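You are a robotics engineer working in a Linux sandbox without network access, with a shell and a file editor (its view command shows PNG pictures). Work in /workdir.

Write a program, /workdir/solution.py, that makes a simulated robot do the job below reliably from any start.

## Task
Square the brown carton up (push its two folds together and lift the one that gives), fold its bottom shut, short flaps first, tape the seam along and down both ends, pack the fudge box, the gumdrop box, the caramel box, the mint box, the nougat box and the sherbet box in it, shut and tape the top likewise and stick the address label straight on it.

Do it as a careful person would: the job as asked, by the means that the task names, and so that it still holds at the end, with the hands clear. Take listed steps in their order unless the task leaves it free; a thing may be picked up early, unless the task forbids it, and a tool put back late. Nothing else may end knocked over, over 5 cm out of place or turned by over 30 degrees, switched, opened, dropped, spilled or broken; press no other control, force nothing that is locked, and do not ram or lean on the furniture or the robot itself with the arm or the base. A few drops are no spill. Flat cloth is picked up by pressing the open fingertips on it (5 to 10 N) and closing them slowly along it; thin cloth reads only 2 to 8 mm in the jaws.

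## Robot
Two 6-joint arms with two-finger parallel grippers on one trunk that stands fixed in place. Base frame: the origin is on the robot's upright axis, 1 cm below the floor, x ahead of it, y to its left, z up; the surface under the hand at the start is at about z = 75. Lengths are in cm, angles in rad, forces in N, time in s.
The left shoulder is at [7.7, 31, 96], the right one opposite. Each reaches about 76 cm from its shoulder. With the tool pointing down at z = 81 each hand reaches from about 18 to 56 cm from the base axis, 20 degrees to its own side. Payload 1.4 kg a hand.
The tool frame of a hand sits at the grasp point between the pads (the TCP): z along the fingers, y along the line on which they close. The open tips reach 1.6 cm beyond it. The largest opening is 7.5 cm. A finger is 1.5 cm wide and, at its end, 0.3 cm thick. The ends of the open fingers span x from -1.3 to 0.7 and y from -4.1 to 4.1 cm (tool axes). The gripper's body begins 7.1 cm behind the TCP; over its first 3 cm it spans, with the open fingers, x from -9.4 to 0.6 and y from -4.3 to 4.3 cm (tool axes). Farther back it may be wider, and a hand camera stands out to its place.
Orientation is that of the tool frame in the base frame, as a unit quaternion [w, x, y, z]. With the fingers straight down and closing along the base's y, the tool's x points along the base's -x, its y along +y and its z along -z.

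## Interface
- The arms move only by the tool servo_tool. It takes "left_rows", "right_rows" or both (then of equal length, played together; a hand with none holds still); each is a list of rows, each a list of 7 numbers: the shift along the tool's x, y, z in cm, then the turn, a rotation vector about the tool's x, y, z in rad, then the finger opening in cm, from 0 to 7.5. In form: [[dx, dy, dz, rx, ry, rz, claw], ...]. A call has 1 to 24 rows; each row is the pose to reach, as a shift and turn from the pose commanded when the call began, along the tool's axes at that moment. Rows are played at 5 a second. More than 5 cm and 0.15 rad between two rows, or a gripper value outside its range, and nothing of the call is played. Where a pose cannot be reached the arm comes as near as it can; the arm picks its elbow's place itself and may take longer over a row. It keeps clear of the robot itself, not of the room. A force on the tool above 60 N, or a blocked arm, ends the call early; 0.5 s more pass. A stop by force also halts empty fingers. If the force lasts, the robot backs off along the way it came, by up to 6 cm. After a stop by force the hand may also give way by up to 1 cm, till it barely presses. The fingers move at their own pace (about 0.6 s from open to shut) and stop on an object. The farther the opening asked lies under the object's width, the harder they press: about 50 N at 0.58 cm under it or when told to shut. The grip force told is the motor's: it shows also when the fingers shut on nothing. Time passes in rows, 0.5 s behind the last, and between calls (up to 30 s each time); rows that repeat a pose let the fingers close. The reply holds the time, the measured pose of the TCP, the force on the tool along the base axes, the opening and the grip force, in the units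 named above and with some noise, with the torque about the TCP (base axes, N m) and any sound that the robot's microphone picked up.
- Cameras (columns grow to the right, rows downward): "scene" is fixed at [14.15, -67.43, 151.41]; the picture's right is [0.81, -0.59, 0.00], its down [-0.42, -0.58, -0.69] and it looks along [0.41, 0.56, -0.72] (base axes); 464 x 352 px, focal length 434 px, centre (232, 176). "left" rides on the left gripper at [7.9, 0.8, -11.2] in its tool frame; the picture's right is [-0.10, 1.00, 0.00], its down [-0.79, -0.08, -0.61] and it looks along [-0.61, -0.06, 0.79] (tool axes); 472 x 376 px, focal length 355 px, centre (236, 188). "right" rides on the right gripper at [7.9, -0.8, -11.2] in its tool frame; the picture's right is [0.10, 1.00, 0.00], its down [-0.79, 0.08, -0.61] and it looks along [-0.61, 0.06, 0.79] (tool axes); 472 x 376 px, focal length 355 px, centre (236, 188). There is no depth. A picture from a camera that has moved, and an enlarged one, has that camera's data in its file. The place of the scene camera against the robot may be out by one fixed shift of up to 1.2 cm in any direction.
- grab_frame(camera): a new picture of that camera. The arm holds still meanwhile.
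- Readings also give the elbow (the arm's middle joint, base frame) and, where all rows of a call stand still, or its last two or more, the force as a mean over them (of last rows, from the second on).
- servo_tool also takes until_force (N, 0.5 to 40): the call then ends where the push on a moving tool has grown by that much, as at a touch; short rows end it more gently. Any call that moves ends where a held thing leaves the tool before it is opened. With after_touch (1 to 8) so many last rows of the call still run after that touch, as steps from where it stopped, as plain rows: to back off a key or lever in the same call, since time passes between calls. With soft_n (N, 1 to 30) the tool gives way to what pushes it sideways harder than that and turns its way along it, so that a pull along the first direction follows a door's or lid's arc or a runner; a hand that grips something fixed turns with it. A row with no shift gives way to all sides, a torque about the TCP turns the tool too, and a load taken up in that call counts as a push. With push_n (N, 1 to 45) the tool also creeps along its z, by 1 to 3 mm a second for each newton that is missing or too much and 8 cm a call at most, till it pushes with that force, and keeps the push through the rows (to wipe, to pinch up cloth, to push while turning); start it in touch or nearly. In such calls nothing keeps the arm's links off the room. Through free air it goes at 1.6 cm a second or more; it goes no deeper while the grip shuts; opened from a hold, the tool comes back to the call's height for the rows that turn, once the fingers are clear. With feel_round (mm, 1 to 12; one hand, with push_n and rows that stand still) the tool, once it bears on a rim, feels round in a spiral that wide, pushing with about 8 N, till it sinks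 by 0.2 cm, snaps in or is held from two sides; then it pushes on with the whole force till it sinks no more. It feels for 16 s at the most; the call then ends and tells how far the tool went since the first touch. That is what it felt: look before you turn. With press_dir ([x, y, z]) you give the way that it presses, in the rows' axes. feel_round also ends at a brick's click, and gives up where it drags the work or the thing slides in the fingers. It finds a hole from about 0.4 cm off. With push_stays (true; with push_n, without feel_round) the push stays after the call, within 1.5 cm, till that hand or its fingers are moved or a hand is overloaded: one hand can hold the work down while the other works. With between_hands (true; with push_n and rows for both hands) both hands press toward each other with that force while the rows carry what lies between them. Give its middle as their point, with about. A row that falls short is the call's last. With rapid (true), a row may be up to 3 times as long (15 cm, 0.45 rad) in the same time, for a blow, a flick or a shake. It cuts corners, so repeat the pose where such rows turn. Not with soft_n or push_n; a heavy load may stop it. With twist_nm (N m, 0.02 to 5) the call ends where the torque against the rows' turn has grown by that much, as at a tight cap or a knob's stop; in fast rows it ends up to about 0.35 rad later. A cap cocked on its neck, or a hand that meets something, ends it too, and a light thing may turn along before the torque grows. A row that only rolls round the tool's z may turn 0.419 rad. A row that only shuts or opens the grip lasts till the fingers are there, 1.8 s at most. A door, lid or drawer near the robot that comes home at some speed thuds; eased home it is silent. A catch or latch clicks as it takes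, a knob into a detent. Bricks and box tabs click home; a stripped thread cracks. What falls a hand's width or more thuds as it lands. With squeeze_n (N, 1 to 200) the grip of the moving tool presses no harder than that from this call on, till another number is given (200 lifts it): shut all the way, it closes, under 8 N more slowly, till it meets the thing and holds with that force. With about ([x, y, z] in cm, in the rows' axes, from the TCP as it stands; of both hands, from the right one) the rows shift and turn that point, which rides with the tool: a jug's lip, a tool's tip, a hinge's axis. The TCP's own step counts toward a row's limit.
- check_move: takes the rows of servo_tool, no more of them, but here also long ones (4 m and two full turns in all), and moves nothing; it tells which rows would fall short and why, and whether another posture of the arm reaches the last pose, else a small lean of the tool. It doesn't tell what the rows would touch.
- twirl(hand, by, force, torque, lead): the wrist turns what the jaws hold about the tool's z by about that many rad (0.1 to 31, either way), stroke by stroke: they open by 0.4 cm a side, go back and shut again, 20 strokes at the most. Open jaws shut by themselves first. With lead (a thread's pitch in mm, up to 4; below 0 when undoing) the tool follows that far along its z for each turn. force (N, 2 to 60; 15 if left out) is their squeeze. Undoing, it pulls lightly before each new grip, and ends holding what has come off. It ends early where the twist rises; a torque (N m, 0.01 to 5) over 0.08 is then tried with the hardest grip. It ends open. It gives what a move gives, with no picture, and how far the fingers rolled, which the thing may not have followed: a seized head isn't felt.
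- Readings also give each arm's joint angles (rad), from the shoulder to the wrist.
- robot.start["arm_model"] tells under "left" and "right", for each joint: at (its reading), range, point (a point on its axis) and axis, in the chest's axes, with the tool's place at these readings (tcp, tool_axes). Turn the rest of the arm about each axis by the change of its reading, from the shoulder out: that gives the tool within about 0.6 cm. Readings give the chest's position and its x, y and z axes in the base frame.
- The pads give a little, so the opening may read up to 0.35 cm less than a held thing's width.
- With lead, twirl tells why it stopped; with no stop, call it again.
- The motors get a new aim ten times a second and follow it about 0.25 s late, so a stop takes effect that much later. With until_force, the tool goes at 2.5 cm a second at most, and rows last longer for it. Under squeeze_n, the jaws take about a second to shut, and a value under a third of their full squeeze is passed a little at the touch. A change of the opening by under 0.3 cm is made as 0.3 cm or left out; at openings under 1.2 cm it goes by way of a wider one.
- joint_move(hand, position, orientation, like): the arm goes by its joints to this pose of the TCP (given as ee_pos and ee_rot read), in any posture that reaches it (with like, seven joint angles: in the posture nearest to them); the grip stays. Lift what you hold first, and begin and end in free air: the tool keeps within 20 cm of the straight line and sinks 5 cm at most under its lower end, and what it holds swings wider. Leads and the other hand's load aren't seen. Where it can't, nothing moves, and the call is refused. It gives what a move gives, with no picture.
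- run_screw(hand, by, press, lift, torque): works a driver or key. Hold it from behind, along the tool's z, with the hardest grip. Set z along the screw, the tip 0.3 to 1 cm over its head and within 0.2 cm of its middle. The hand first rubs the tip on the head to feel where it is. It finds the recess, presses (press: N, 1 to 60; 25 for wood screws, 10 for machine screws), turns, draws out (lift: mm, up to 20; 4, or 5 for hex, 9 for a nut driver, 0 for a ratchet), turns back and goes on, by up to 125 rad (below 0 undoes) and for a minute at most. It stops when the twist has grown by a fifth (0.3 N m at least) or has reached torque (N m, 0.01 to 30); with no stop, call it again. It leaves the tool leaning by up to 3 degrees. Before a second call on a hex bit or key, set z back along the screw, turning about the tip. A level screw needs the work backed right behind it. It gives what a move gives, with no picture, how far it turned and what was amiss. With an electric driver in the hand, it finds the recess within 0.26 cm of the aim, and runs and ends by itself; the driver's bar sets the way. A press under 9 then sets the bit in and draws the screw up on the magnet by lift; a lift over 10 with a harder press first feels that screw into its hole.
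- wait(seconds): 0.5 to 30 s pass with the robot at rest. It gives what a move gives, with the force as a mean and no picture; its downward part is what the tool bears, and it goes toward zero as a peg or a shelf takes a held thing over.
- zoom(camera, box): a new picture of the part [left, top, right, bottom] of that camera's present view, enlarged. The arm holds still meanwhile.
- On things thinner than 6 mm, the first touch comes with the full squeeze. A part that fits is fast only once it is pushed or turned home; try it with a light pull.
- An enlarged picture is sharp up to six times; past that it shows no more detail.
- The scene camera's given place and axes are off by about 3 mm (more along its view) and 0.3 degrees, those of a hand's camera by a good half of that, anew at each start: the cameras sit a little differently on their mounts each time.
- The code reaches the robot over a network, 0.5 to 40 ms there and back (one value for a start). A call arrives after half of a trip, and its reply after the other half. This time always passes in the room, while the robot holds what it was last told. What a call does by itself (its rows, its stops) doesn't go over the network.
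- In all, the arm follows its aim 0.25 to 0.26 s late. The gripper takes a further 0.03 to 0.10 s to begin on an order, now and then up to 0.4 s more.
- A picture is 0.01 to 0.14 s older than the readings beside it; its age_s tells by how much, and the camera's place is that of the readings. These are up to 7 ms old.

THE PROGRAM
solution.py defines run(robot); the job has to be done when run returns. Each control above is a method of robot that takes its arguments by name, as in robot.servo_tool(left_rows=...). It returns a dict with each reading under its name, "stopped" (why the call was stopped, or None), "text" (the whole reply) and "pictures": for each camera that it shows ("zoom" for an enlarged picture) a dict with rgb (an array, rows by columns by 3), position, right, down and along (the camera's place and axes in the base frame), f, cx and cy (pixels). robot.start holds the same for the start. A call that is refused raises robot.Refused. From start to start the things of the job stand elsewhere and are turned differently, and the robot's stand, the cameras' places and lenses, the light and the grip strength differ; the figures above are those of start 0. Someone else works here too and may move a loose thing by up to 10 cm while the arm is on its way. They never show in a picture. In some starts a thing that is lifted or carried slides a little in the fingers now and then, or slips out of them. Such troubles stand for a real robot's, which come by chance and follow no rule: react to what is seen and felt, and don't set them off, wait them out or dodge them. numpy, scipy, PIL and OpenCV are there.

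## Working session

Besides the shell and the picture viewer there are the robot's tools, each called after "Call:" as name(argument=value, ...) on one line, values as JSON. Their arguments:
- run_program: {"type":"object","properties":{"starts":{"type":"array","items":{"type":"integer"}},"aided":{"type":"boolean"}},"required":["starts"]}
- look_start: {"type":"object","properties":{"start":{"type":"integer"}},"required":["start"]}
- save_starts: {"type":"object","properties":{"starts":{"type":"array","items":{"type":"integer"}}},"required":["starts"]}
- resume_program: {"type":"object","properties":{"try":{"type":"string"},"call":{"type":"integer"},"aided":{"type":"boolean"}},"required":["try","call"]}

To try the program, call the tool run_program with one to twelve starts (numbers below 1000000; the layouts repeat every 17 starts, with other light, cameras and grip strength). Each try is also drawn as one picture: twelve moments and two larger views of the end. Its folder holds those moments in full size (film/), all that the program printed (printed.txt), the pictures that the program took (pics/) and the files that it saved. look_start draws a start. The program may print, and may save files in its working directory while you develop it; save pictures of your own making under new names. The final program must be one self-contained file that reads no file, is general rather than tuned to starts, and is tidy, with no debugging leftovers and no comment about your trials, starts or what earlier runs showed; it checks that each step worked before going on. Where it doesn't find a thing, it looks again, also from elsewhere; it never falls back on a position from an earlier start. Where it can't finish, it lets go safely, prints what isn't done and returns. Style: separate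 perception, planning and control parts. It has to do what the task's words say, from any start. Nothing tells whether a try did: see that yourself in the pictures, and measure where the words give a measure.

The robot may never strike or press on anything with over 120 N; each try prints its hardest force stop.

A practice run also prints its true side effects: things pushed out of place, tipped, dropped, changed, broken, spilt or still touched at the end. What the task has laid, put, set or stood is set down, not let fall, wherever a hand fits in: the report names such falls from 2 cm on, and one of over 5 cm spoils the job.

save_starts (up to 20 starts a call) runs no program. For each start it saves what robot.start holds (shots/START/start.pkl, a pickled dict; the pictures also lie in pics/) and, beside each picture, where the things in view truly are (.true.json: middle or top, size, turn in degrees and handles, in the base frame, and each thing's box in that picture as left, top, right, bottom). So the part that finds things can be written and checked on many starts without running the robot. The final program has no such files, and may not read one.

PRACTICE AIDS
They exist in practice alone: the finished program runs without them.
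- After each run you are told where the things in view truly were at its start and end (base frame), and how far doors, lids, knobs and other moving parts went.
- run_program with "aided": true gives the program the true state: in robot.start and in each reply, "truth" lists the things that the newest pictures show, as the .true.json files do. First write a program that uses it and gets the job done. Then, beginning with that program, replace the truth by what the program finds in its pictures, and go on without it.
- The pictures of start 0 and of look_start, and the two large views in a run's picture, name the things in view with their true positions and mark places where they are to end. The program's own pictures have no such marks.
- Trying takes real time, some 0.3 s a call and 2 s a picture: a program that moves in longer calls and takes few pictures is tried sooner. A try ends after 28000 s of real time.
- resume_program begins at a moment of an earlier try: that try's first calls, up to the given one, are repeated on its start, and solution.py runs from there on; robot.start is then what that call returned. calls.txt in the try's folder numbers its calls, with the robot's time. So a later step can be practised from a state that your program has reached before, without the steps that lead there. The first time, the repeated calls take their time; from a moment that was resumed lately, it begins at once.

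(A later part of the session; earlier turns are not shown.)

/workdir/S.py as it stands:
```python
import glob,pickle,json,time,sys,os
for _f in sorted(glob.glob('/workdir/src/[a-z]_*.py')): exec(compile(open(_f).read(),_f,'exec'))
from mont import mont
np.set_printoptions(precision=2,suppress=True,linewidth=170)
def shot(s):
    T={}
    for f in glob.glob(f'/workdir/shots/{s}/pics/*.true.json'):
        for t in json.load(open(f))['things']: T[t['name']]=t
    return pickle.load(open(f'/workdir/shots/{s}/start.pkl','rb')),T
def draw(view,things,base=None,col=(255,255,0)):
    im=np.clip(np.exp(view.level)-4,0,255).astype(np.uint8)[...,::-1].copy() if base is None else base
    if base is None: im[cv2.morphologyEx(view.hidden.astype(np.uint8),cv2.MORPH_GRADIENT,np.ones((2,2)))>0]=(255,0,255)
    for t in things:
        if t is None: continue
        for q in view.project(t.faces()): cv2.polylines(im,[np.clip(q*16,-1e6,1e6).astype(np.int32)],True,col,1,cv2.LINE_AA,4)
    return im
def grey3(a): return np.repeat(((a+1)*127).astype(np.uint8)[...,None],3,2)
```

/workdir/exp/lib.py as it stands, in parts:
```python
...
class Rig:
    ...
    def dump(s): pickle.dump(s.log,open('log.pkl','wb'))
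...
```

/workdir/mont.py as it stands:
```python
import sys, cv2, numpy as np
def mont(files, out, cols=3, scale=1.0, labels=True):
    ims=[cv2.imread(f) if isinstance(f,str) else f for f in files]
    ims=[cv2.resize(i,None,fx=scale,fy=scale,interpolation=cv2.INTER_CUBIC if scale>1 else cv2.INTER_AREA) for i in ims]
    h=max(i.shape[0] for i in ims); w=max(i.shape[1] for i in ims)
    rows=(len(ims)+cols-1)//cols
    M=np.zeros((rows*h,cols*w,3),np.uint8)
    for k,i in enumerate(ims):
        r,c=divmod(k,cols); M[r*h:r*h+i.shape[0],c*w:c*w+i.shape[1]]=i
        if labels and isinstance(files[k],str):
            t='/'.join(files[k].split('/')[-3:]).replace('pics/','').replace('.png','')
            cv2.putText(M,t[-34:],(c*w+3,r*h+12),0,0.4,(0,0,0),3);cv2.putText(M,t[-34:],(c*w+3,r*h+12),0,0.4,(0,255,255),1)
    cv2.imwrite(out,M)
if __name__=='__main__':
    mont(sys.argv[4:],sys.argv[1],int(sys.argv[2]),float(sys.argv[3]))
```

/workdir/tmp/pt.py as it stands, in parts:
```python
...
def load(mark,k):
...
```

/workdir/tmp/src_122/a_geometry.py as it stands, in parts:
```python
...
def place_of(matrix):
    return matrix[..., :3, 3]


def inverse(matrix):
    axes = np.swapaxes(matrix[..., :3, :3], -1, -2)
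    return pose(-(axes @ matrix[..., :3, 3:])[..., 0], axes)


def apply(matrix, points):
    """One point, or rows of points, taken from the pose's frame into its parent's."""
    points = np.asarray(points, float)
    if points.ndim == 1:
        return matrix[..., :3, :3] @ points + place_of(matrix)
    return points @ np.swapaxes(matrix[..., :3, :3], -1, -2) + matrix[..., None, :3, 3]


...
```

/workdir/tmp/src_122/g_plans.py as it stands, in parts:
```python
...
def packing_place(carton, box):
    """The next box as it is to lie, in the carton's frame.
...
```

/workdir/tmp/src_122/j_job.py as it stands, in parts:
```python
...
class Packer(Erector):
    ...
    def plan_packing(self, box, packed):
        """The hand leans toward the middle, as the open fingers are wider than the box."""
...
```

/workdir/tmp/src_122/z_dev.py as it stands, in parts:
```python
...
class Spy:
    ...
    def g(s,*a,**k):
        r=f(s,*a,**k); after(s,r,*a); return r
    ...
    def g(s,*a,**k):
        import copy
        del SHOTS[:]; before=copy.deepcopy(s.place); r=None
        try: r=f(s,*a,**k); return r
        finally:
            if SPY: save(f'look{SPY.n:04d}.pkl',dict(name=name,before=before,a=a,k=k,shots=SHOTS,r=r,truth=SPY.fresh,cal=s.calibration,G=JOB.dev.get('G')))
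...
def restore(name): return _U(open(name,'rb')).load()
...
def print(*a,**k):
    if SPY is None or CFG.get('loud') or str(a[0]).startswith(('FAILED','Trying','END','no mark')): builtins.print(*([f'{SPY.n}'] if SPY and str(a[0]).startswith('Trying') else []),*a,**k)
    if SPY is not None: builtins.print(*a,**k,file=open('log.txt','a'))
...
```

```bash
cd /workdir && ./show plan_labelling give_way travel until persist let_go play send 2>&1 | cut -c1-220; grep -v "let_go\|draw_back" runs/122_start188/log.txt | awk '/^#19/{p=1} p' | grep -v " \. " | cut -c1-200 | head -30
```

```text
# g_plans.py
def plan_labelling(arms, place):
    """The label as it is to lie beside the seam, the right hand's pinch at the feeder and there, and the left one's pin."""
    label, carton = place.label, place.carton
    tilt, slant, flip, turn, half = grid([20, 25, 30, 35], np.arange(-60, 61, 7.5), [0, 180], [0, 180], [-1, 1])
    x, y, _ = carton.point(0, half * 0.23 * carton.width, 0).T
    goals = Label(x, y, place.table, carton.yaw + turn, height=carton.top)
    picks, puts = label_pinch(label.face, tilt, slant, flip), label_pinch(goals.face, tilt, slant, flip)
    paths = [np.stack([pose(lying.way(along, 0, up)) @ pinch for along, up in ((-4.5, 0), (0, 0), (2, 8), (-4, 5))], 1)
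             for lying, pinch in ((label, picks), (goals, shift(z=0.8) @ puts))]
    rooms = room_of(place, label).plus(label.blocks()[:1]), room_of(place)
    comfort = np.minimum(*(rate_paths(arms['right'], path, room, 0) for path, room in zip(paths, rooms)))
    merit = np.minimum(comfort, 0.15) - 0.006 * tilt - 0.002 * np.abs(slant)
    for spare, best in itertools.product((4, 2, 0), np.argsort(-merit)[:np.isfinite(merit).sum()]):
        middles, radii = arms['right'].swept(paths[1][best, [0, 1, 3]], 2)
        room = replace(room_of(place), balls=(middles, radii + spare * np.minimum(radii / 2, 1)))
        with contextlib.suppress(NoWay):
            pin = plan_hold(arms['left'], apply(goals.face[best], LABEL_PIN * X), room, 8, 4)
            return goals.moved_to(goals.frame[best]), picks[best], puts[best], pin
    raise NoWay('there is no way to bring the label onto the carton')
# j_job.py
    def give_way(self, hand, tools):
        """Take an idle hand out of the way of the other one's poses."""
        hands = self.hands
        if not hands.busy(hand) and Room(0, balls=hands.balls(hand)).apart(*hands.arm[OTHER[hand]].swept(tools)).min() < 6:
            hands.travel(hand, ASIDE[hand], self.room())
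# h_control.py
    def travel(self, hand, goal, room, step=4.5):
        """To a tool pose or a posture, round whatever is in the room."""
        arm = self.arm[hand]
        if goal.ndim == 2:
            goal, margin = arm.solve(goal)
            if margin < -0.03:
                raise Trouble(f'a goal is out of the {hand} arm\'s reach')
        if hand in self.adrift:
            self.aim_anew(hand, self.read_pose(hand))
        start, goal = np.clip([self.ordered_joints(hand), goal], *JOINT_RANGE)
        if np.abs(goal - start).max() < 0.003:
            return
        room = replace(room, balls=self.balls(OTHER[hand]))
        poses = self.ideal[hand].tool(plan_route(arm, start, goal, room, self.opening(hand), self.load[hand]))
        path = [poses[0]]
        for before, after in zip(poses, poses[1:]):
            if norm(place_of(after) - place_of(path[-1])) > step or norm(turn_between(path[-1], after)) > 0.032 * step:
                path.append(before)
        self.play({hand: path[1:] + [poses[-1]]})
        miss = norm(place_of(poses[-1] - self.read_pose(hand)))
        if miss > 2.5 and self.load[hand] is None:
            self.adrift.add(hand)
        if hand in self.adrift:
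            if miss > 4:
                raise Trouble(f'the {hand} arm fell short of its goal')
            self.aim_anew(hand, poses[-1])
# j_job.py
    def until(self, done, act, look=lambda: None, tries=3):
        """Act and look until the check is met; after trouble, let go and begin again from what is then seen."""
        trouble = None
        for _ in range(tries):
            if done():
                return
            try:
                act()
            except Trouble as caught:
                trouble = caught
                print(f'Trying again: {trouble}')
                self.let_go()
            look()
        if not done():
            raise trouble or Trouble('it did not work in several tries')
# j_job.py
    def persist(self, act):
        """The same for an action that checks itself; gives its result."""
        results = []
        self.until(lambda: results, lambda: results.append(act()))
        return results[0]
# j_job.py
    def let_go(self, which=HANDS):
        """Stop pushing, open the fingers and draw the hands back. A hand that still carries something keeps it."""
        hands = self.hands
        for hand in which:
            if hands.load[hand] is None:
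                with contextlib.suppress(Trouble):
                    hands.move(**{hand: hands.tool(hand)})
                    if hands.opening(hand) > 0.1 or hands.pinching[hand]:
                        hands.grip(**{hand: min(OPEN, hands.opening(hand) + 3)})
                    hands.draw_back(hand, 6, UP - 2 * hands.tool(hand)[:3, 2])
                hands.pinching[hand] = hands.holding_down[hand] = False
# h_control.py
    def play(self, paths, **options):
        aims = {}
        for hand, path in paths.items():
            aims[hand], self.sense[hand] = self.ideal[hand].leading(np.array([self.order[hand], *path]), self.sense[hand])
            aims[hand][0] = self.sent[hand]
        aims = in_steps(aims, 4.95, 0.148)
        count = len(next(iter(aims.values())))
        for batch in np.array_split(np.arange(count), -(-count // 24)):
            self.send({hand: [poses[index] for index in batch] for hand, poses in aims.items()}, **options)
        self.order.update({hand: path[-1] for hand, path in paths.items()})
# h_control.py
    def send(self, aims, gaps=None, **options):
        reply = self.call('servo_tool', **options, **{f'{hand}_rows': self.rows(hand, aims[hand], gaps) for hand in aims})
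        self.adrift.update(hand for hand in HANDS if reply['stopped'] or f'{hand} hand out of reach' in reply['text'])
        self.sent.update({hand: aims[hand][-1] for hand in aims})
        if reply['stopped']:
            for hand in aims:
                self.count_from(hand, self.read_pose(hand))
            raise Trouble(f'a move was cut short ({reply["stopped"]})')
#19 tape the top @1253 5s
  1258 see(45.9,-5.8,-37) c90 N90 R102 F90 L91 | T(46.0,-5.8,-37) t0 c89 bt90 ft90 lt92 rt90
   1263 label (61.9,-40.9,-4.6) b0 (array([ 62. , -40.7,  81.8]), -5.0, [81.6, 81.7])
  1273 see(46.0,-5.9,-36) c90 N90 R102 F90 L91 | T(46.0,-5.8,-37) t0 c89 bt90 ft90 lt92
   1279 label (48.4,-3.0,-36.8) b17 (array([48.6, -3.1, 85.9]), -37.0, [84.6, 87.0])
   1295 label (48.3,-3.0,-36.6) b0 (array([48.4, -3. , 84.7]), -37.0, [84.6, 84.7])
  1363 see(46.1,-5.7,-36) c90 N90 R102 F90 L91 | T(46.0,-5.8,-37) t0 c89 bt90 ft90 lt92 rt90
   1366 label (48.5,-2.8,-36.8) b0 (array([48.4, -3. , 84.8]), -37.0, [84.6, 84.7])
#20 stick the labe @1366 7s
#21 put the tape g @1381 1s
#22 take the hands @1384 0s
END  T(46.0,-5.8,-37) t0 c89 bt90 ft90 lt92 rt90 label [0.3 3.7 5.3] -0.1 [84.6, 84.7] gun (array([0.1, 0.3, 0. ]), 3.0)
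```

```bash
cd /workdir && sed -n '/^class Packer/,/^class Taper/p' src/j_job.py | cut -c1-220; ./show box_grasps rate_picks plan_transfer box_load packing_slots 2>&1 | cut -c1-220; grep -n "^def \|^class " src/g_plans.py src/e_find.py | cut -c1-130
```

```text
class Packer(Erector):
    """Puts the boxes into the carton with the left hand."""

    def plan_packing(self, box, packed):
        """The hand leans toward the middle, as the open fingers are wider than the box."""
        arm, carton = self.hands.arm['left'], self.place.carton
        release, panels = box.size[1] + 0.8, carton.blocks()[:8]
        tilt, turn, closer = grid([-6, -3, 0, 3, 6, 9, 12], [0, 180], [0, 0.35, 0.7] if packed.x < 3 else [0])
        goals = (carton.frame @ packed.frame @ shift(closer, 0, 0.3 + 0.07 * np.abs(tilt))
                 @ rot_x(7 * np.sign(packed.y)) @ rot_y(tilt) @ rot_z(turn))
        room, entrance = (self.room(box, carton).plus(panels[::2], spare=0.2).plus(panels[1::2], spare=vec(0, spare, 0.3))
                          for spare in ((0.7, 1) if packed.x < 3 else (2, 2)))
        index, pick, put = plan_transfer(arm, box, goals, -0.006 * np.abs(tilt) - 0.15 * closer,
                                         self.room_round(box), room, release, neat=True)
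        load = box_load(box, inverse(put) @ goals[index])
        return pick, load, plan_entry(arm, carton, put, max(1.8, 4.4 - packed.table), entrance, release), put

    def pack_box(self, name):
        hands, place = self.hands, self.place
        box = self.eyes.look_at_box(name)
        if place.carton.holds(box):
            return
        if self.needs_tipping(name):
            return self.fetch_box(name, busy_ground(self.packing_area()))
        packed = packing_place(place.carton, box)
        try:
            pick, load, entry, put = self.plan_packing(box, packed)
        except NoWay:
            if place.carton.is_near(self.packing_spot, 6, 12):
                return self.fetch_box(name, busy_ground(self.packing_area()))
            return self.set_on_spot(self.packing_spot)
        with self.carrying_box(name, 'left', pick, load):
            hands.travel('left', entry[0], self.room(box), step=3)
            hands.move(left=entry[1:], step=1.5)
            by_the_wall = pose(place.carton.way(0, 0.4 * np.sign(packed.y), 0.3)) @ entry[-1]
            trim = pose(place_of(entry[-1] - hands.tool('left')) * [1, 1, 0.5])
            hands.move(left=trim @ [by_the_wall, by_the_wall, put], step=0.8)
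            if place_of(hands.tool('left') - put)[2] > 2 + self.tried[name, 'put']:
                self.tried[name, 'put'] += 1
                hands.move(left=entry[::-1], step=1.5)
                raise Trouble(f'the {name} box does not go down into its place')
        place.boxes[name] = box.set_at(place.carton.frame @ packed.frame)
        hands.grip(left=hands.opening('left') + 1)
        hands.move(left=[shift(z=2) @ trim @ put, *entry[-2::-1]], step=2)

    def pack(self, name):
        place = self.place
        self.until(lambda: place.carton.holds(place.boxes[name]) and place.boxes[name] not in self.eyes.fallen,
                   lambda: self.pack_box(name), tries=8)
        carton, box = place.carton, place.boxes.pop(name)
        box = box.set_at(inverse(carton.frame) @ box.frame)
        if norm(box.place - packing_place(carton, box).place) < 2:
            place.carton = replace(carton, contents=(*carton.contents, box))
        else:
            place.carton = replace(carton, strays=(*carton.strays, box))
        self.eyes.look_at_carton(['left'], x=1, y=1, yaw=3)


class Taper(GunHandler, Erector):
# g_plans.py
def box_grasps(box, along, pitch, flip, roll=0, skew=0):
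    """Tool poses in the box's frame, with the fingertips just over the table and the pads about `along` the box."""
    up = max(0.2, box.size[2] - 3.2) + 0.9 * np.abs(sin(pitch)) + 4 * np.abs(sin(roll))
    tip = shift(along, 0, up) @ rot_z(flip + skew) @ shift(-1.2 * sin(pitch)) @ rot_x(roll) @ rot_y(180 + pitch)
    return tip @ pose(-FINGERTIP)
# g_plans.py
def rate_picks(arm, box, room, neat):
    """The grasps that can be had, as tool poses in the box's frame, and the comfort of each."""
    along, pitch, flip = grid(np.linspace(-1, 1, 7) * (box.size[0] / 2 - 1.7), np.arange(-78, 79, 6), [0, 180])
    roll, skew = grid([0], [0, -6, 6]) if neat else grid([0, -9, 9, -18, 18], [0, -7, 7, -14, 14, -21, 21])
    grasps = box_grasps(box, along[:, None], pitch[:, None], flip[:, None], roll, skew)
    fits = ((np.abs(along)[:, None] + box.size[1] / 2 * np.abs(sin(skew)) < box.size[0] / 2 - 1.6)
            & (box.size[1] + np.abs(sin(skew)) + 1.2 < OPEN * cos(skew) * cos(roll))
            & (OPEN * np.abs(sin(roll)) + 1.1 < box.size[2]))
    comfort = np.full(fits.shape, -np.inf)
    comfort[fits] = rate_paths(arm, from_above(box.frame @ grasps[fits], 5), room.plus(grasped=box.blocks()), OPEN, 0)
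    comfort -= 0.022 * np.abs(roll) + 0.001 * skew ** 2
    usable = np.flatnonzero(np.isfinite(comfort).any(1))
    return grasps[usable, comfort[usable].argmax(1)], (comfort.max(1) - 0.03 * along ** 2 - 0.001 * np.abs(pitch))[usable]
# g_plans.py
def plan_transfer(arm, box, goals, merits, room, goal_room, release, neat):
    """The index of the best goal frame, and the poses at which to take the box and to set it down there."""
    grasps, comfort = rate_picks(arm, box, room, neat)
    puts = goals[:, None] @ grasps
    ease = rate_paths(arm, from_above(puts.reshape(-1, 4, 4), 5), goal_room, release, 0).reshape(puts.shape[:2])
    goal, grasp = np.unravel_index(best_of(ease + merits[:, None] + comfort, 'move the box'), ease.shape)
    return goal, box.frame @ grasps[grasp], puts[goal, grasp]
# g_plans.py
def box_load(box, in_tool):
    """Balls that cover a box whose frame has this pose in the tool's."""
    radius = box.size.min() / 2
    middles = np.unique(vec(*grid([-1, 1], [-1, 1], [-1, 1])) * (box.size / 2 - radius), axis=0) + box.size[2] / 2 * UP
    return np.c_[apply(in_tool, middles), np.full(len(middles), radius + 0.3)]
src/g_plans.py:5:def from_above(tools, height):
src/g_plans.py:13:def rate_gun_grasps(arm, room, gun, *goals):
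src/g_plans.py:26:def plan_gun_grasp(arm, room, gun, *goals):
src/g_plans.py:32:def slipped(grasp, slide, droop):
src/g_plans.py:38:def gun_load(grasp):
src/g_plans.py:42:def gun_on_seam(carton, along, up, dip):
src/g_plans.py:51:def rate_work_spots(arms, place, upright):
src/g_plans.py:70:def plan_closing_spot(arms, place, upright):
src/g_plans.py:76:def plan_packing_spot(arms, place):
src/g_plans.py:83:def plan_gun_rest(arm, place, spot):
src/g_plans.py:98:def plan_squaring_spot(place, spot):
src/g_plans.py:113:def plan_rolling_spot(place, spot):
src/g_plans.py:124:def fold_touch(carton, hand, pitch, corner=0., up=0., out=0.):
src/g_plans.py:133:def fold_clasp(carton, hand, pitch, up=0., out=0.):
src/g_plans.py:143:def fold_straddle(carton, pitch, corner, up, gap, out=0.):
src/g_plans.py:155:def plan_fold_pitch(arm, poses, room, gap, liked=15):
src/g_plans.py:162:def flap_pinch(carton, name, along, slant, flip, depth, angle=None):
src/g_plans.py:170:def plan_pinch(arm, name, states, room, middling=0.004):
src/g_plans.py:193:def folding(carton, name, angle):
src/g_plans.py:198:def standing_up(lying, goal, bend):
src/g_plans.py:213:def wall_touches(hand, carton, goal, along, room):
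src/g_plans.py:224:def plan_slide(arm, hand, carton, goal, room, squeeze):
src/g_plans.py:233:def plan_shove(arm, carton, goal, room):
src/g_plans.py:242:def plan_prop(arm, carton, room):
src/g_plans.py:250:def plan_turn(arm, hand, carton, goal, room, squeeze):
src/g_plans.py:256:def plan_roll(arm, hand, carton, goal, room, squeeze):
src/g_plans.py:273:def box_grasps(box, along, pitch, flip, roll=0, skew=0):
src/g_plans.py:280:def box_load(box, in_tool):
src/g_plans.py:287:def rate_picks(arm, box, room, neat):
src/g_plans.py:302:def rate_hands(arms, box, place, room):
src/g_plans.py:308:def plan_transfer(arm, box, goals, merits, room, goal_room, release, neat):
src/g_plans.py:317:def busy_ground(*areas):
src/g_plans.py:322:def free_spots(arm, box, place, busy, room):
src/g_plans.py:342:def handover_spots(box, carton):
src/g_plans.py:350:def awkwardness(box, shoulder):
src/g_plans.py:357:def plan_nudge(arms, thing, place, lengths, merit):
src/g_plans.py:378:def plan_box_nudge(arms, box, place):
src/g_plans.py:384:def plan_gun_nudge(arms, place, rest):
src/g_plans.py:396:def sliding_ways(arms, box, place):
src/g_plans.py:408:def plan_drag(arms, box, place):
src/g_plans.py:423:def plan_tow(arms, box, place):
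src/g_plans.py:442:def plan_flap_push(arm, hand, name, states, rooms, across=0.):
src/g_plans.py:450:def plan_flap_press(arm, hand, carton, name, room):
src/g_plans.py:463:def plan_far_hold(arm, carton, room):
src/g_plans.py:474:def plan_last_dip(arm, carton, grasp, room):
src/g_plans.py:481:def plan_late_hold(arm, carton, room, force):
src/g_plans.py:489:def plan_seam_hold(arm, carton, room):
src/g_plans.py:497:def packing_place(carton, box):
src/g_plans.py:516:def plan_entry(arm, carton, put, drop, room, gap):
src/g_plans.py:531:def label_pinch(face, tilt, slant, flip):
src/g_plans.py:537:def peeling(label, pinch, heights):
src/g_plans.py:543:def righted(arm, pinch, label, goal):
src/g_plans.py:549:def plan_labelling(arms, place):
src/g_plans.py:570:def plan_dabbing(arms, place, label, force):
src/e_find.py:5:def like_tint(view, tint, tolerance, palest=0.5, deepest=2.):
src/e_find.py:13:def sight_carton(view, flat=False):
src/e_find.py:24:def patches(mask, least):
src/e_find.py:31:def find_flat_carton(view, table):
src/e_find.py:46:def carton_spread(expected, given, wider):
src/e_find.py:54:def fit_carton(expected, spread, sightings):
src/e_find.py:66:def like_hue(view, hue, least=0.3, tolerance=22):
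src/e_find.py:73:def best_contrast(guesses, views, images, inside, outside):
src/e_find.py:87:def best_views(thing, views, most=5):
src/e_find.py:99:def fit_seed(seed, spread, views, likeness):
src/e_find.py:111:def around(thing, reach, step, yaws):
src/e_find.py:118:def ring(radius, height, count=8):
src/e_find.py:123:def like_box(view, name, place):
src/e_find.py:134:def find_box(name, expected, reach, views, others, fallen=False):
src/e_find.py:158:def like_gun(view):
src/e_find.py:167:def find_gun(expected, reach, turn, views):
src/e_find.py:178:def like_paper(view, label):
src/e_find.py:185:def find_label(expected, reach, views):
src/e_find.py:200:def find_laid_label(expected, views):
src/e_find.py:205:def roller_offset(view):
src/e_find.py:218:def tape_depths(carton, views):
src/e_find.py:238:def stands_bottom_up(carton, views):
src/e_find.py:243:def find_edge(start, yaw, distances, length, views):
```

```bash
cd /workdir && sed -n '/^class Box/,/^@dataclass/p' src/c_things.py | cut -c1-200; ./show look_at_box lose look_for glance find_box like_box 2>&1 | cut -c1-220
```

```text
class Box(Thing):
    """A box of sweets, with x along its longer side on the table."""
    shape: tuple = (7.5, 5., 3.)

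    size = property(lambda self: np.multiply.outer(self.scale, self.shape))
    middle = property(lambda self: self.frame @ shift(z=self.size[..., 2] / 2))
    top = property(lambda self: self.table + self.size[2])
    on_edge = property(lambda self: self.size[2] > self.size[1])
    footing = property(lambda self: (np.zeros(3), self.size[0] / 2))     # middle and radius of where it rubs on the table

    def blocks(self):
        return [Block(self.middle, self.size / 2)]

    def push_spots(self):
        """In the middle and near the ends of each side, so low that the box does not topple."""
        side, end = grid(np.arange(4), [-1, 0, 1])
        return rot_z(90 * side) @ shift(-self.size[side % 2] / 2 - 0.5, end * (self.size[1 - side % 2] / 2 - 1.1), 1.2)

    def leaning(self):
        """For a box on edge: a frame from which it tips onto a broad face, in the frame that it then has."""
        length, width, height = self.size
        return rot_z(90 * (height > length)) @ shift(0, -height / 2, 0.2) @ rot_x(-50) @ shift(0, -width / 2)

    def width_in(self, tool):
        """The opening at which both pads meet the box, which is wider if they are askew."""
        square = abs(tool[:3, 1] @ self.middle[:3, 1])
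        return (self.size[1] + 1.5 * np.sqrt(max(0, 1 - square ** 2))) / square

    def faces(self):
        return self.blocks()[0].faces()


RED = -7
# In the order of packing: the usual size, the hue of the box and that of the band on it.
BOXES = {'fudge': ((8.0, 5.2, 3.4), 55, -55), 'gumdrop': ((7.8, 5.0, 2.8), RED, -88),
         'caramel': ((7.5, 5.0, 3.25), -51, -127), 'mint': ((7.05, 4.55, 2.2), -128, RED),
         'nougat': ((8.0, 4.45, 2.8), 128, RED), 'sherbet': ((7.25, 4.8, 3.0), -85, -85)}
PLAINEST_FIRST = ('fudge', 'nougat', 'sherbet', 'caramel', 'mint', 'gumdrop')   # whose hue is on no other box


@dataclass(frozen=True)
# i_eyes.py
    def look_at_box(self, name):
        """If it is not found, it will next be looked for on another part of the table."""
        place, box = self.place, self.place.boxes[name]
        if box.table > place.table + 1.5:
            box = self.lose(replace(box, table=place.table))
        fallen, others = box in self.fallen, place.things(place.boxes[name])
        inside = fallen and place.carton.other_end_shut and norm(box.place - place.carton.place) < 18 and self.look_into_carton(name)
        try:
            place.boxes[name] = inside or self.look_for(box, lambda reach, views: find_box(name, box, reach, views, others, fallen),
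                                                        HANDS if box.y < 5 else ('left', 'left'), 0)
        except Trouble:
            place.boxes[name] = self.lose(replace(box, x=50, y=next(self.table_parts)))
            raise
        return place.boxes[name]
# i_eyes.py
    def lose(self, guess):
        """Note that where a thing has fallen is only a guess; gives that guess."""
        self.fallen.append(guess)
        return guess
# i_eyes.py
    def look_for(self, thing, find, hands, height):
        """Find a thing again from two sides. If it is not where it was, search farther afield, with idle arms out of the way."""
        middle, views = thing.faces().reshape(-1, 3).mean(0), []
        for reach, distances in ((4, (18, 30)), (13, (28, 45)), (26, (38, 58)))[thing in self.fallen:]:
            for hand in HANDS:
                if reach > 10 and hand not in hands and not self.hands.busy(hand):
                    self.hands.travel(hand, REST[hand], room_of(self.place))
            for hand in hands:
                views += self.glance(hand, middle, np.add(distances, height), views, steepness=30)
            found = find(reach, [view.beside(self.place.carton) for view in views + [self.close_up(middle, 20 + height + 2 * reach)]])
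            if found:
                return found
        raise Trouble(f'the {type(thing).__name__.lower()} is not to be seen')
# i_eyes.py
    def glance(self, hand, target, distances, unlike=(), steepness=35, side=None):
        """Views of the target from a handy posture: one, or none if there is no way.

        If it can, the camera keeps away from the views `unlike`, and on the given `side` of the target.
        """
        hands, room = self.hands, room_of(self.place)
        if hands.busy(hand) or hands.load[hand] is not None:
            return []
        arm, (middles, radii) = hands.arm[hand], hands.balls(OTHER[hand])
        room = replace(room, balls=(middles, radii - 3.5 * hands.busy(OTHER[hand])))
        joints = viewpoints(hand, arm, target, distances, room, steepness)
        if not len(joints):
            return []
        cost = norm((joints - hands.joints(hand)) * [1.5, 1, 1, 1, 1, 0.7])
        sights = unit(place_of(arm.tool(joints) @ hand_camera(hand)) - target)
        if side is not None:
            cost += 8 * norm(sights - unit(side))
        for view in unlike:
            cost += 6 * ramp(norm(sights - unit(place_of(view.frame) - target)), 0.6, 0)
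        middles, radii = arm.balls(joints, 0)
        scene_line = np.linspace(target, place_of(self.overview.frame), 20)
        cost += 3 * ramp((cdist(middles.reshape(-1, 3), scene_line).min(1).reshape(-1, len(radii)) - radii).min(1), 16, 0)
        for index in np.argsort(cost)[:3]:
            with contextlib.suppress(Trouble):
                hands.travel(hand, joints[index], room)
                hands.grip(**{hand: OPEN})
                return [self.view(hand)]
        return []
# e_find.py
def find_box(name, expected, reach, views, others, fallen=False):
    """The named box within reach of where it is expected. Only one that has fallen may lie on other boxes.

    It is taken to lie flat on the table unless something else fits clearly better.
    """
    size, hue, _ = BOXES[name]
    guesses = around(expected, reach, 1, [0])
    free = distance_to([thing for thing in others if not (fallen and isinstance(thing, Box))], guesses.place + UP) > 1.2
    if not free.any():
        return None
    guesses = replace(guesses, x=guesses.x[free], y=guesses.y[free], yaw=expected.yaw)
    seed, contrast = best_contrast(guesses, views, [like_hue(view, hue) for view in views],
                                   np.vstack([ring(1.3, 2), ring(2.6, 1.5)]), ring(6.5, 2, 16))
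    if contrast < 0.1:
        return None
    spread = dict(x=1.2, y=1.2, yaw=50, scale=0.02 if fallen else 0.05)
    lies = [(replace(seed, scale=expected.scale if fallen else 1., shape=tuple(shape)), spread, weight)
            for shape, weight in zip(np.take(size, [(0, 1, 2), (0, 2, 1), (1, 2, 0)]), (1, 0.83, 0.8))]
    if fallen and distance_to(others, seed.place + UP) < 4:
        lies.append((replace(lies[0][0], table=seed.table + 2.5), dict(spread, table=0.8), 0.95))
    fits = [fit_seed(box, leeway, views, lambda view: like_box(view, name, seed.place)) for box, leeway, _ in lies]
    return fits[np.argmax([score * weight for (_, score), (_, _, weight) in zip(fits, lies)])][0]
# e_find.py
def like_box(view, name, place):
    """Likeness to the box's two colours or, less so, to its white; the print on it is filled in. Glare tells nothing."""
    _, hue, band_hue = BOXES[name]
    ground = np.where(view.hidden, view.table_light, view.light)
    table_light = np.percentile(view.sample(ground, view.project(place + ring(7.5, 0, 24))), 60)
    white = np.maximum(0.7 * ramp(view.light - table_light, 0.03, 0.13), 0.5 * (view.light > GLARE)) * (norm(view.tint) < 0.25)
    likeness = np.maximum.reduce([like_hue(view, hue), like_hue(view, band_hue), white])
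    size = int(0.5 * view.focal / norm(place_of(view.frame) - place)) * 2 + 1
    return 2 * cv2.morphologyEx(likeness, cv2.MORPH_CLOSE, cv2.getStructuringElement(cv2.MORPH_ELLIPSE, (size, size))) - 1
```

```bash
cd /workdir && ./show look_into_carton packing_place plan_entry fit_seed best_contrast best_views beside around 2>&1 | cut -c1-220; sed -n '/^class Carton/,/^@dataclass/p' src/c_things.py | cut -c1-200; grep -n "HAND_BALLS\|FINGER_BALLS\|^FINGERTIP" src/b_arm.py | head -3 | cut -c1-200; sed -n '/^FINGER_BALLS/,/^$/p;/^HAND_BALLS/,/^$/p' src/b_arm.py
```

```text
# i_eyes.py
    def look_into_carton(self, name):
        """The named box, if it lies in the open carton."""
        carton, views = self.place.carton, []
        for _ in range(3):
            views += self.glance('left', carton.place, (32, 46), views, steepness=62)
        expected = self.place.boxes[name].set_at(carton.frame @ shift(z=2 * CARD))
        packed = [box.set_at(carton.frame @ box.frame) for box in carton.contents]
        found = find_box(name, expected, 11, [view.beside(carton) for view in views], packed, fallen=True)
        return found if found and carton.holds(found) else None
# g_plans.py
def packing_place(carton, box):
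    """The next box as it is to lie, in the carton's frame.

    The right end takes two stacks of two, and the two lowest boxes go before them. The left end stays
    empty, so that its flap can be pushed far in. Where a box has fallen in, the next is laid on it.
    """
    count, (length, width, _) = len(carton.contents), box.size
    side = (1, -1, -1, 1, 1, -1)[count]
    right_end = carton.length / 2 - 0.5
    if count in (1, 3):
        right_end -= carton.contents[0].size[0] + (1.5 if side > 0 else 0.9)
    packed = replace(box, x=right_end - length / 2, y=side * (width / 2 + 0.6), table=2 * CARD, yaw=0)
    if count >= 4:
        under = carton.contents[1 - side]
        packed = replace(packed, x=packed.x - 0.4, y=max(packed.y, under.y, key=abs), table=under.top)
    tops = [stray.top for stray in carton.strays if distance_to([stray], packed.ground()).min() < 0.5]
    return replace(packed, table=max([packed.table, *tops]))
# g_plans.py
def plan_entry(arm, carton, put, drop, room, gap):
    """Poses that lead from above the open flaps down to `drop` over the pose at which a box is set down."""
    local = inverse(carton.frame) @ shift(z=drop) @ put
    along, across, pitch = grid(np.arange(-1, 5) - local[0, 3], [0.5, 0.8], np.arange(-15, 41, 5))
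    rise = carton.rim + carton.flap + 4.5 - local[2, 3]
    paths = np.stack([carton.frame @ pose(place_of(local) + part * vec(along, -across * local[1, 3], rise))
                      @ rot_y(-pitch * part ** 2) @ pose(axes=local[:3, :3]) for part in np.linspace(1, 0, 7)], 1)
    comfort = rate_paths(arm, paths, room, gap, 0) + rate_paths(arm, paths[:, :-2], room, 0)
    return paths[best_of(comfort - 0.002 * np.abs(pitch), 'get into the carton')]
# e_find.py
def fit_seed(seed, spread, views, likeness):
    """Fit a roughly found thing; gives it and its score, or None if the pictures do not bear it out."""
    sightings = [Sighting(view, likeness(view)) for view in best_views(seed, views)]
    if not sightings:
        return None, 0
    thing, score = search(seed, spread, sightings)
    thing = refine(thing, {name: 3 if name == 'yaw' else sigma / 3 for name, sigma in spread.items()}, sightings)
    if np.median([agreement(thing, sighting)[0] for sighting in sightings]) < 0.7:
        return None, 0
    return thing, score
# e_find.py
def best_contrast(guesses, views, images, inside, outside):
    """The guess for which the images, over all views, are highest at `inside` against `outside`."""
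    points = apply(guesses.frame, np.vstack([inside, outside])).astype(np.float32)
    total, count = np.zeros((2, len(points)))
    for view, image in zip(views, images):
        pixels = view.project(points)
        values = np.where(view.shows(pixels), view.sample(np.where(view.hidden, np.nan, image), pixels), np.nan)
        steps = np.clip(values[:, :len(inside)] - values[:, len(inside):], -1, 1)
        total, count = total + np.nansum(steps, 1), count + np.isfinite(steps).sum(1)
    contrast = total / (count + 0.25 * len(inside) * np.sqrt(len(views)))
    best = (contrast * np.sqrt(count)).argmax()
    return guesses.moved_to(guesses.frame[best]), contrast[best]
# e_find.py
def best_views(thing, views, most=5):
    """The views that show the thing whole and largest."""
    corners = thing.faces().reshape(-1, 3)

    def worth(view):
        pixels = view.project(corners)
        share = (view.shows(pixels) & ~view.sample(view.hidden, pixels)).mean()
        return (share - 0.55) * min(10., view.focal / norm(place_of(view.frame) - thing.place))

    return [view for view in sorted(views, key=worth)[::-1][:most] if worth(view) > 0]
# d_vision.py
    def beside(self, carton):
        """Make the view ready for a search for other things, which a carton that is not flat may hide."""
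        seen = apply(inverse(self.frame), carton.faces())
        mask = beyond_outline(seen, self.rays(self.lattice()).reshape(-1, 3)) < 1 / norm(seen).mean()
        self.may_be_carton = mask.reshape(self.hidden.shape)
        if carton.corner > 8:
            ground = apply(inverse(self.frame), self.on_level(self.lattice().reshape(-1, 2), carton.table + 1))
            self.hidden = self.hidden | (cv2.dilate(covered(seen, ground).reshape(self.hidden.shape).astype(np.uint8), np.ones((9, 9))) > 0)
        return self
# e_find.py
def around(thing, reach, step, yaws):
    """Guesses within reach of a thing."""
    offsets = np.arange(-reach, reach + 0.1, step)
    x, y, yaw = grid(thing.x + offsets, thing.y + offsets, thing.yaw + np.asarray(yaws))
    return replace(thing, x=x, y=y, yaw=yaw)
class Carton(Thing):
    """The carton. Its frame is on the table under its middle, x along its length to the right.

    The flap angles are those of the end that is worked on, from 0 (open) to 90 (shut). That end is
    on top, or faces the robot while the carton is lying.
    """
    corner: float = 2.          # angle between the walls: 0 flat, 90 square
    N: float = 0.
    R: float = 0.
    F: float = 0.
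    L: float = 0.
    lying: bool = True
    other_end_shut: bool = False
    contents: tuple = ()        # boxes in their places, in the carton's frame
    strays: tuple = ()          # boxes that have fallen in somewhere else

    length = property(lambda self: 24.0 * self.scale)       # inside measures
    width = property(lambda self: 17.0 * self.scale)
    wall = property(lambda self: 10.1 * self.scale)
    flap = property(lambda self: self.width / 2)
    rim = property(lambda self: self.wall + (CARD / 2 if self.other_end_shut else self.flap))
    top = property(lambda self: self.rim + CARD / 2)        # of the shut long flaps
    end = property(lambda self: self.length / 2 + CARD)     # x of the right wall's outside

    def span(self, name):
        return self.length if name in 'NF' else self.width

    def holds(self, box):
        return (np.abs(apply(inverse(self.frame), box.place))[:2] < (self.length / 2, self.width / 2)).all()

    def opened_to(self, corner):
        """The lying carton after its walls have swung up, the lowest one staying in place."""
        moved = self.frame @ shift(self.width / 2 * (cos(corner) - cos(self.corner)))
        return replace(self.moved_to(moved), corner=corner)

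    def rolled(self):
        """The carton with a taped bottom: on its side if it stood bottom up, and the other way round."""
        return replace(self, lying=not self.lying, other_end_shut=not self.lying, **dict.fromkeys(FLAPS, 90. * self.lying))

    def hinge(self, name):
        """Frame in the middle of a flap's crease: x along it, y inward, z along the open flap."""
        tube = self.frame
        if self.lying:
            whole = self.rim + self.flap
            tube = tube @ shift(0, whole / 2, CARD + self.width / 2 * sin(self.corner)) @ rot_x(90)
        if name in 'FL':
            tube = tube @ rot_z(180)
        if name in 'NF':
            middle = shift(-self.width / 2 * cos(self.corner), -self.width / 2 * sin(self.corner), self.rim)
        else:
            middle = shift(self.length / 2, 0, self.rim - CARD) @ rot_z(self.corner)
        return tube @ middle @ shift(y=-CARD / 2)

    def flap_frame(self, name, angle=None):
        return self.hinge(name) @ rot_x(-np.asarray(getattr(self, name) if angle is None else angle))

    def panels(self):
        """Frame, half width and half height of the four walls and then of the four flaps."""
        heights = [self.rim if name in 'NF' else self.rim - 1.5 * CARD for name in FLAPS]
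        walls = [(self.hinge(name) @ shift(z=-height / 2), self.span(name) / 2, height / 2)
                 for name, height in zip(FLAPS, heights)]
        return walls + [(self.flap_frame(name) @ shift(z=self.flap / 2), self.span(name) / 2 - CARD, self.flap / 2)
                        for name in FLAPS]

    def faces(self):
        outsides = [apply(frame, vec(wide, CARD / 2, high)[..., None, :] * CORNERS[FACES[2]])
                    for frame, wide, high in self.panels()]
        if self.other_end_shut and not self.lying:
            outsides.append(apply(self.frame, rectangle(self.length, self.width)))
        return np.stack(np.broadcast_arrays(*outsides), -3)

    def blocks(self, without=''):
        card = [Block(frame, vec(wide, CARD / 2, high))
                for name, (frame, wide, high) in zip('....' + FLAPS, self.panels()) if name not in without]
        return card + [Block(self.frame @ box.middle, box.size / 2) for box in self.contents + self.strays]

    def sweep(self, name):
        """Blocks that cover the way of a flap as it is shut."""
        return [replace(self, **{name: angle}).blocks()[4 + FLAPS.index(name)] for angle in range(15, 91, 15)]


@dataclass(frozen=True)
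16:FINGERTIP = np.array([-0.3, 0, 1.6])
25:HAND_BALLS = np.array([[-4.4, 0, -14.5, 3.3], [-4.4, 0, -11.5, 3.3], [-7, 2.6, -8.8, 2.6],
28:FINGER_BALLS = np.array([[-4.5, 1, -5.3, 2], [-1.7, 1, -4, 2], [-1, 0.8, -2, 1.5],
HAND_BALLS = np.array([[-4.4, 0, -14.5, 3.3], [-4.4, 0, -11.5, 3.3], [-7, 2.6, -8.8, 2.6],
                       [-7, -2.6, -8.8, 2.6], [-1.8, 2.6, -8.8, 2.6], [-1.8, -2.6, -8.8, 2.6],
                       *([out, 0, -12.2, 1.4] for out in (0.5, 2, 3.5, 5, 6.5)), [8.3, 0, -11.7, 2.2]])
FINGER_BALLS = np.array([[-4.5, 1, -5.3, 2], [-1.7, 1, -4, 2], [-1, 0.8, -2, 1.5],
FINGER_BALLS = np.array([[-4.5, 1, -5.3, 2], [-1.7, 1, -4, 2], [-1, 0.8, -2, 1.5],
                         [-0.5, 0.5, -0.3, 1], [-0.3, 0.3, 1, 0.7]])
                         [-0.5, 0.5, -0.3, 1], [-0.3, 0.3, 1, 0.7]])
LINK_RADIUS = 3.8
LINK_RADIUS = 3.8
```

```bash
cd /workdir && export PYTHONPATH=$PYTHONPATH:.:tmp OMP_NUM_THREADS=1 OPENBLAS_NUM_THREADS=1; cat lk.py | head -40; grep -B1 -A3 "left the tool; the commanded pose is now the measured one)" runs/1[012]*/log.txt | grep -A0 " in: " | cut -c1-260
```

```text
"""lk.py RUN[:start] call... [L]: montage of logged looks with the result drawn -> tmp/m.png (L: likeness too)"""
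from S import *
W=int(os.environ.get("W",330)); rows=[]; like='L' in sys.argv
for n in sys.argv[1:]:
    if n=='L': continue
    if ':' in n or not rows and n[0]=='0': d=sorted(glob.glob('runs/'+n.replace(':','_start')+('' if ':' in n else '*')))[-1]; continue
    L=restore(f'{d}/look{int(n):04d}.pkl'); ims=[]; lk=[]; r=L['r']
    if not hasattr(r,'faces'): r={'look_at_gun':L['before'].gun,'look_at_label':L['before'].label}.get(L['name'],L['before'].carton)
    for s in L['shots'][-3:]:
        v=L['cal'].view(s); ims.append(cv2.resize(draw(v,[] if os.environ.get('RAW') else [r],s.picture['rgb'][...,::-1].copy()),(W,W*4//5)))
        if like:
            l=sight_carton(v).likeness if isinstance(r,Carton) else like_gun(v) if isinstance(r,Gun) else like_paper(v,r) if isinstance(r,Label) else like_box(v.beside(L['before'].carton),L['a'][0],r.place)
            lk.append(cv2.resize(draw(v,[r],np.dstack([np.uint8(127*(l+1))]*3)),(W,W*4//5)))
    for im in (ims,lk):
        if im: rows.append(np.hstack(im+[im[0]*0]*(3-len(im))))
cv2.imwrite('tmp/m.png',np.vstack(rows))
```

```bash
cd /workdir && export PYTHONPATH=$PYTHONPATH:.:tmp OMP_NUM_THREADS=1 OPENBLAS_NUM_THREADS=1; cat > tmp/sk.py <<'E'
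from S import *
import re,S,pickle
from multiprocessing import Pool
def one(d):
    out=[]
    try: J=restore(d+'/mark10.pkl')[0]
    except Exception: return out
    S.JOB=J; L=open(d+'/log.txt').read().split('\n'); on=False; look=None
    for i,l in enumerate(L):
        if l.startswith('#10'): on=True
        if not on: continue
        m=re.match(r'\s+(\d+) (fudge|gumdrop|caramel|mint|nougat|sherbet) \(.*?\) \[.*?\] ?(.*)',l)
        if m:
            look=int(m[1]); name=m[2]; w=re.findall(r'\[([\d., ]+)\]\)$',l); w=sorted(map(float,w[0].split(',')))[1] if w else np.nan
            ye=re.findall(r'\), (-?\d+), \[',l); ye=int(ye[0]) if ye else 0
        m=re.match(r'\s+(\d+) gripped (.*)',l)
        if m and any('pack_box' in k or 'left the tool' in k for k in L[i+1:i+4]):
            gap,f=min(eval(m[2])); slip=any('Trying' in k for k in L[i+1:i+6])
            try:
                K=restore(f'{d}/look{look:04d}.pkl'); J.place.__dict__.update(K['before'].__dict__); box=J.place.boxes[name]=K['r']
                pick=J.plan_packing(box,packing_place(J.place.carton,box))[0]; g=inverse(box.frame)@pick
                t=K['truth'].get(name+' box'); e=(place_of(box.middle)-apply(K['G'],t['centre']))@pick[:3,1]
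                out.append((d[5:],name,w,box.size[1],gap,f,slip,g[0,3],np.degrees(np.arcsin(g[0,2])),np.degrees(np.arcsin(g[0,1]*np.sign(g[1,1]))),ye,e))
            except Exception as e: pass
    return out
if __name__=='__main__':
    R=sum(Pool(2).map(one,sorted(glob.glob('runs/11[5-9]_*')+glob.glob('runs/122_*'))),[]); pickle.dump(R,open('tmp/sk.pkl','wb'))
E
time timeout 500 python tmp/sk.py; python - <<'E'
import pickle,numpy as np
R=pickle.load(open('/workdir/tmp/sk.pkl','rb')); A=np.array([r[2:] for r in R],float); w,we,gap,f,slip,along,pitch,skew,ye,e=A.T; d=gap-w+0.012*(f-4)
print(len(R))
for nm,v,bins in (('skew',abs(skew),[0,1,9]),('along',abs(along),[0,.4,1,1.6,4]),('pitch',abs(pitch),[0,10,20,30,80]),('ye',abs(ye),[0,1,2,3,9]),('e',abs(e),[0,.15,.3,.5,2])):
    for lo,hi in zip(bins,bins[1:]):
        m=(v>=lo)&(v<hi)
        if m.any(): print(nm,lo,hi,m.sum(),'d %.3f sd %.3f  >.08: %d slips %d'%(d[m].mean(),d[m].std(),(d[m]>.08).sum(),slip[m].sum()))
print('vision',np.mean(we-w),np.std(we-w), 'gap-we',np.percentile(gap-we,[5,25,50,75,90,95]))
for r,x in zip(R,d):
    if x>.08: print(r[0],r[1],np.round(r[2:],2).tolist())
E
```

```text
405
skew 0 1 340 d -0.054 sd 0.195  >.08: 5 slips 17
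skew 1 9 65 d 0.095 sd 0.090  >.08: 35 slips 14
along 0 0.4 79 d -0.018 sd 0.057  >.08: 3 slips 4
along 0.4 1 282 d -0.043 sd 0.220  >.08: 25 slips 23
along 1 1.6 43 d 0.031 sd 0.110  >.08: 12 slips 4
along 1.6 4 1 d -0.010 sd 0.000  >.08: 0 slips 0
pitch 0 10 29 d -0.015 sd 0.052  >.08: 1 slips 2
pitch 10 20 97 d -0.050 sd 0.220  >.08: 1 slips 3
pitch 20 30 11 d -0.035 sd 0.088  >.08: 1 slips 0
pitch 30 80 268 d -0.024 sd 0.191  >.08: 37 slips 26
ye 0 1 215 d -0.027 sd 0.156  >.08: 19 slips 15
ye 1 2 153 d -0.029 sd 0.192  >.08: 16 slips 12
ye 2 3 28 d -0.012 sd 0.060  >.08: 2 slips 2
ye 3 9 7 d 0.022 sd 0.101  >.08: 2 slips 1
e 0 0.15 149 d -0.028 sd 0.090  >.08: 10 slips 8
e 0.15 0.3 135 d -0.011 sd 0.087  >.08: 14 slips 14
e 0.3 0.5 90 d -0.027 sd 0.219  >.08: 13 slips 6
e 0.5 2 31 d -0.131 sd 0.500  >.08: 3 slips 3
vision -0.007680981899049297 0.18616177352727836 gap-we [-0.16390773 -0.08268159 -0.03456796  0.02224679  0.10015169  0.14962647]
115_start140 caramel [5.2, 5.21, 5.34, 3.5, 0.0, 0.49, -41.72, 6.0, -1.0, 0.0]
115_start142 sherbet [4.4, 4.44, 4.59, 2.9, 0.0, 1.03, -35.77, -6.0, 0.0, 0.47]
115_start152 sherbet [4.9, 4.89, 5.07, 4.5, 0.0, 0.49, -42.0, 0.0, 8.0, 0.53]
115_start154 fudge [5.4, 5.33, 5.53, 3.5, 0.0, -0.5, 47.65, -6.0, 0.0, 0.33]
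115_start156 sherbet [4.7, 4.65, 4.79, 4.5, 0.0, -0.5, 47.65, 6.0, 0.0, -0.11]
115_start157 sherbet [5.0, 5.04, 5.18, 3.6, 0.0, -0.46, 29.82, -6.0, 0.0, -0.21]
116_start159 sherbet [4.4, 4.47, 4.62, 3.9, 0.0, 1.03, -35.77, -6.0, 0.0, 0.23]
116_start161 fudge [5.6, 5.63, 5.76, 3.8, 0.0, 0.39, 41.72, -6.0, 0.0, -0.12]
116_start161 mint [4.9, 4.84, 5.05, 4.0, 0.0, -1.06, 11.93, 6.0, 0.0, -0.05]
116_start163 caramel [5.2, 5.44, 5.28, 5.1, 0.0, -1.11, -36.0, 0.0, -1.0, 0.31]
116_start166 caramel [4.8, 4.84, 4.94, 3.8, 0.0, -0.49, 41.72, 6.0, 1.0, 0.26]
116_start166 nougat [4.2, 4.2, 4.42, 2.7, 1.0, -0.49, 41.72, -6.0, 0.0, -0.1]
116_start166 nougat [4.2, 4.16, 4.37, 2.8, 1.0, -0.5, 47.65, -6.0, -1.0, 0.08]
116_start167 caramel [4.7, 4.69, 4.88, 3.9, 0.0, -1.1, 47.65, 6.0, 0.0, 0.19]
117_start172 fudge [5.0, 4.96, 5.18, 4.6, 0.0, -0.5, 47.65, -6.0, 1.0, 0.14]
117_start172 caramel [4.8, 4.86, 4.98, 3.9, 0.0, -0.5, 47.65, 6.0, 0.0, -0.12]
117_start176 sherbet [4.4, 4.46, 4.6, 5.3, 0.0, 0.48, -35.77, -6.0, -1.0, 0.31]
117_start177 fudge [5.4, 5.32, 5.63, 4.3, 0.0, -0.48, 35.77, -6.0, 1.0, -0.29]
117_start179 nougat [4.6, 4.61, 4.79, 4.2, 0.0, 0.33, 41.72, -6.0, 1.0, 0.2]
117_start180 caramel [5.2, 5.27, 5.47, 5.1, 0.0, -1.23, 35.77, 6.0, 0.0, 0.3]
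117_start180 sherbet [5.0, 5.17, 5.21, 4.2, 1.0, -0.49, 41.72, 6.0, 1.0, 0.05]
118_start142 fudge [4.8, 4.8, 4.89, 3.5, 0.0, -0.48, 35.77, -6.0, -1.0, 0.11]
118_start182 nougat [4.4, 4.43, 4.56, 4.6, 0.0, -0.27, -41.72, -6.0, 0.0, 0.34]
118_start183 caramel [4.8, 4.78, 4.98, 3.8, 0.0, -1.12, 47.65, 6.0, -1.0, 0.26]
118_start183 nougat [4.2, 4.26, 4.33, 3.5, 0.0, -0.49, 41.72, -6.0, -1.0, 0.19]
118_start184 sherbet [4.5, 4.53, 4.69, 3.7, 0.0, 1.05, -35.77, 6.0, 0.0, 0.17]
119_start142 sherbet [4.4, 4.46, 4.59, 3.3, 1.0, 1.03, -35.77, -6.0, 0.0, 0.46]
119_start142 sherbet [4.4, 4.44, 4.62, 4.6, 0.0, 1.03, -35.77, -6.0, 0.0, 0.42]
119_start171 fudge [5.4, 5.31, 5.49, 4.1, 1.0, -0.49, 41.72, -6.0, -1.0, 0.25]
119_start171 fudge [5.4, 5.7, 5.49, 3.7, 1.0, -0.49, 42.0, -0.0, -12.0, 0.69]
119_start193 sherbet [4.4, 4.48, 4.61, 4.2, 0.0, 1.04, -35.77, -6.0, 1.0, 0.26]
119_start194 fudge [5.4, 5.34, 5.49, 4.9, 0.0, 0.49, -41.72, -6.0, 2.0, 0.19]
119_start195 caramel [5.4, 5.37, 5.57, 3.0, 1.0, 0.49, -41.72, 6.0, 1.0, 0.26]
122_start142 sherbet [4.4, 4.46, 4.59, 4.5, 0.0, 0.48, -35.77, -6.0, 0.0, 0.45]
122_start193 sherbet [4.4, 4.48, 4.5, 3.5, 0.0, 0.48, -35.77, -6.0, 0.0, 0.34]
122_start194 gumdrop [5.2, 5.19, 5.3, 3.7, 1.0, -1.26, -0.0, 6.0, 0.0, 0.28]
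122_start194 mint [4.7, 4.69, 4.8, 3.9, 1.0, 0.5, -47.65, 6.0, 1.0, -0.35]
122_start196 nougat [4.6, 4.57, 4.79, 4.6, 1.0, -0.49, 41.72, -6.0, 0.0, 0.56]
122_start196 sherbet [5.0, 4.87, 5.13, 5.0, 1.0, 0.48, -36.0, 0.0, -3.0, -0.36]
122_start196 sherbet [5.0, 4.94, 5.09, 4.2, 0.0, 0.48, -36.0, 0.0, -2.0, -0.45]
real	0m9.808s
user	0m13.812s
sys	0m0.743s
```

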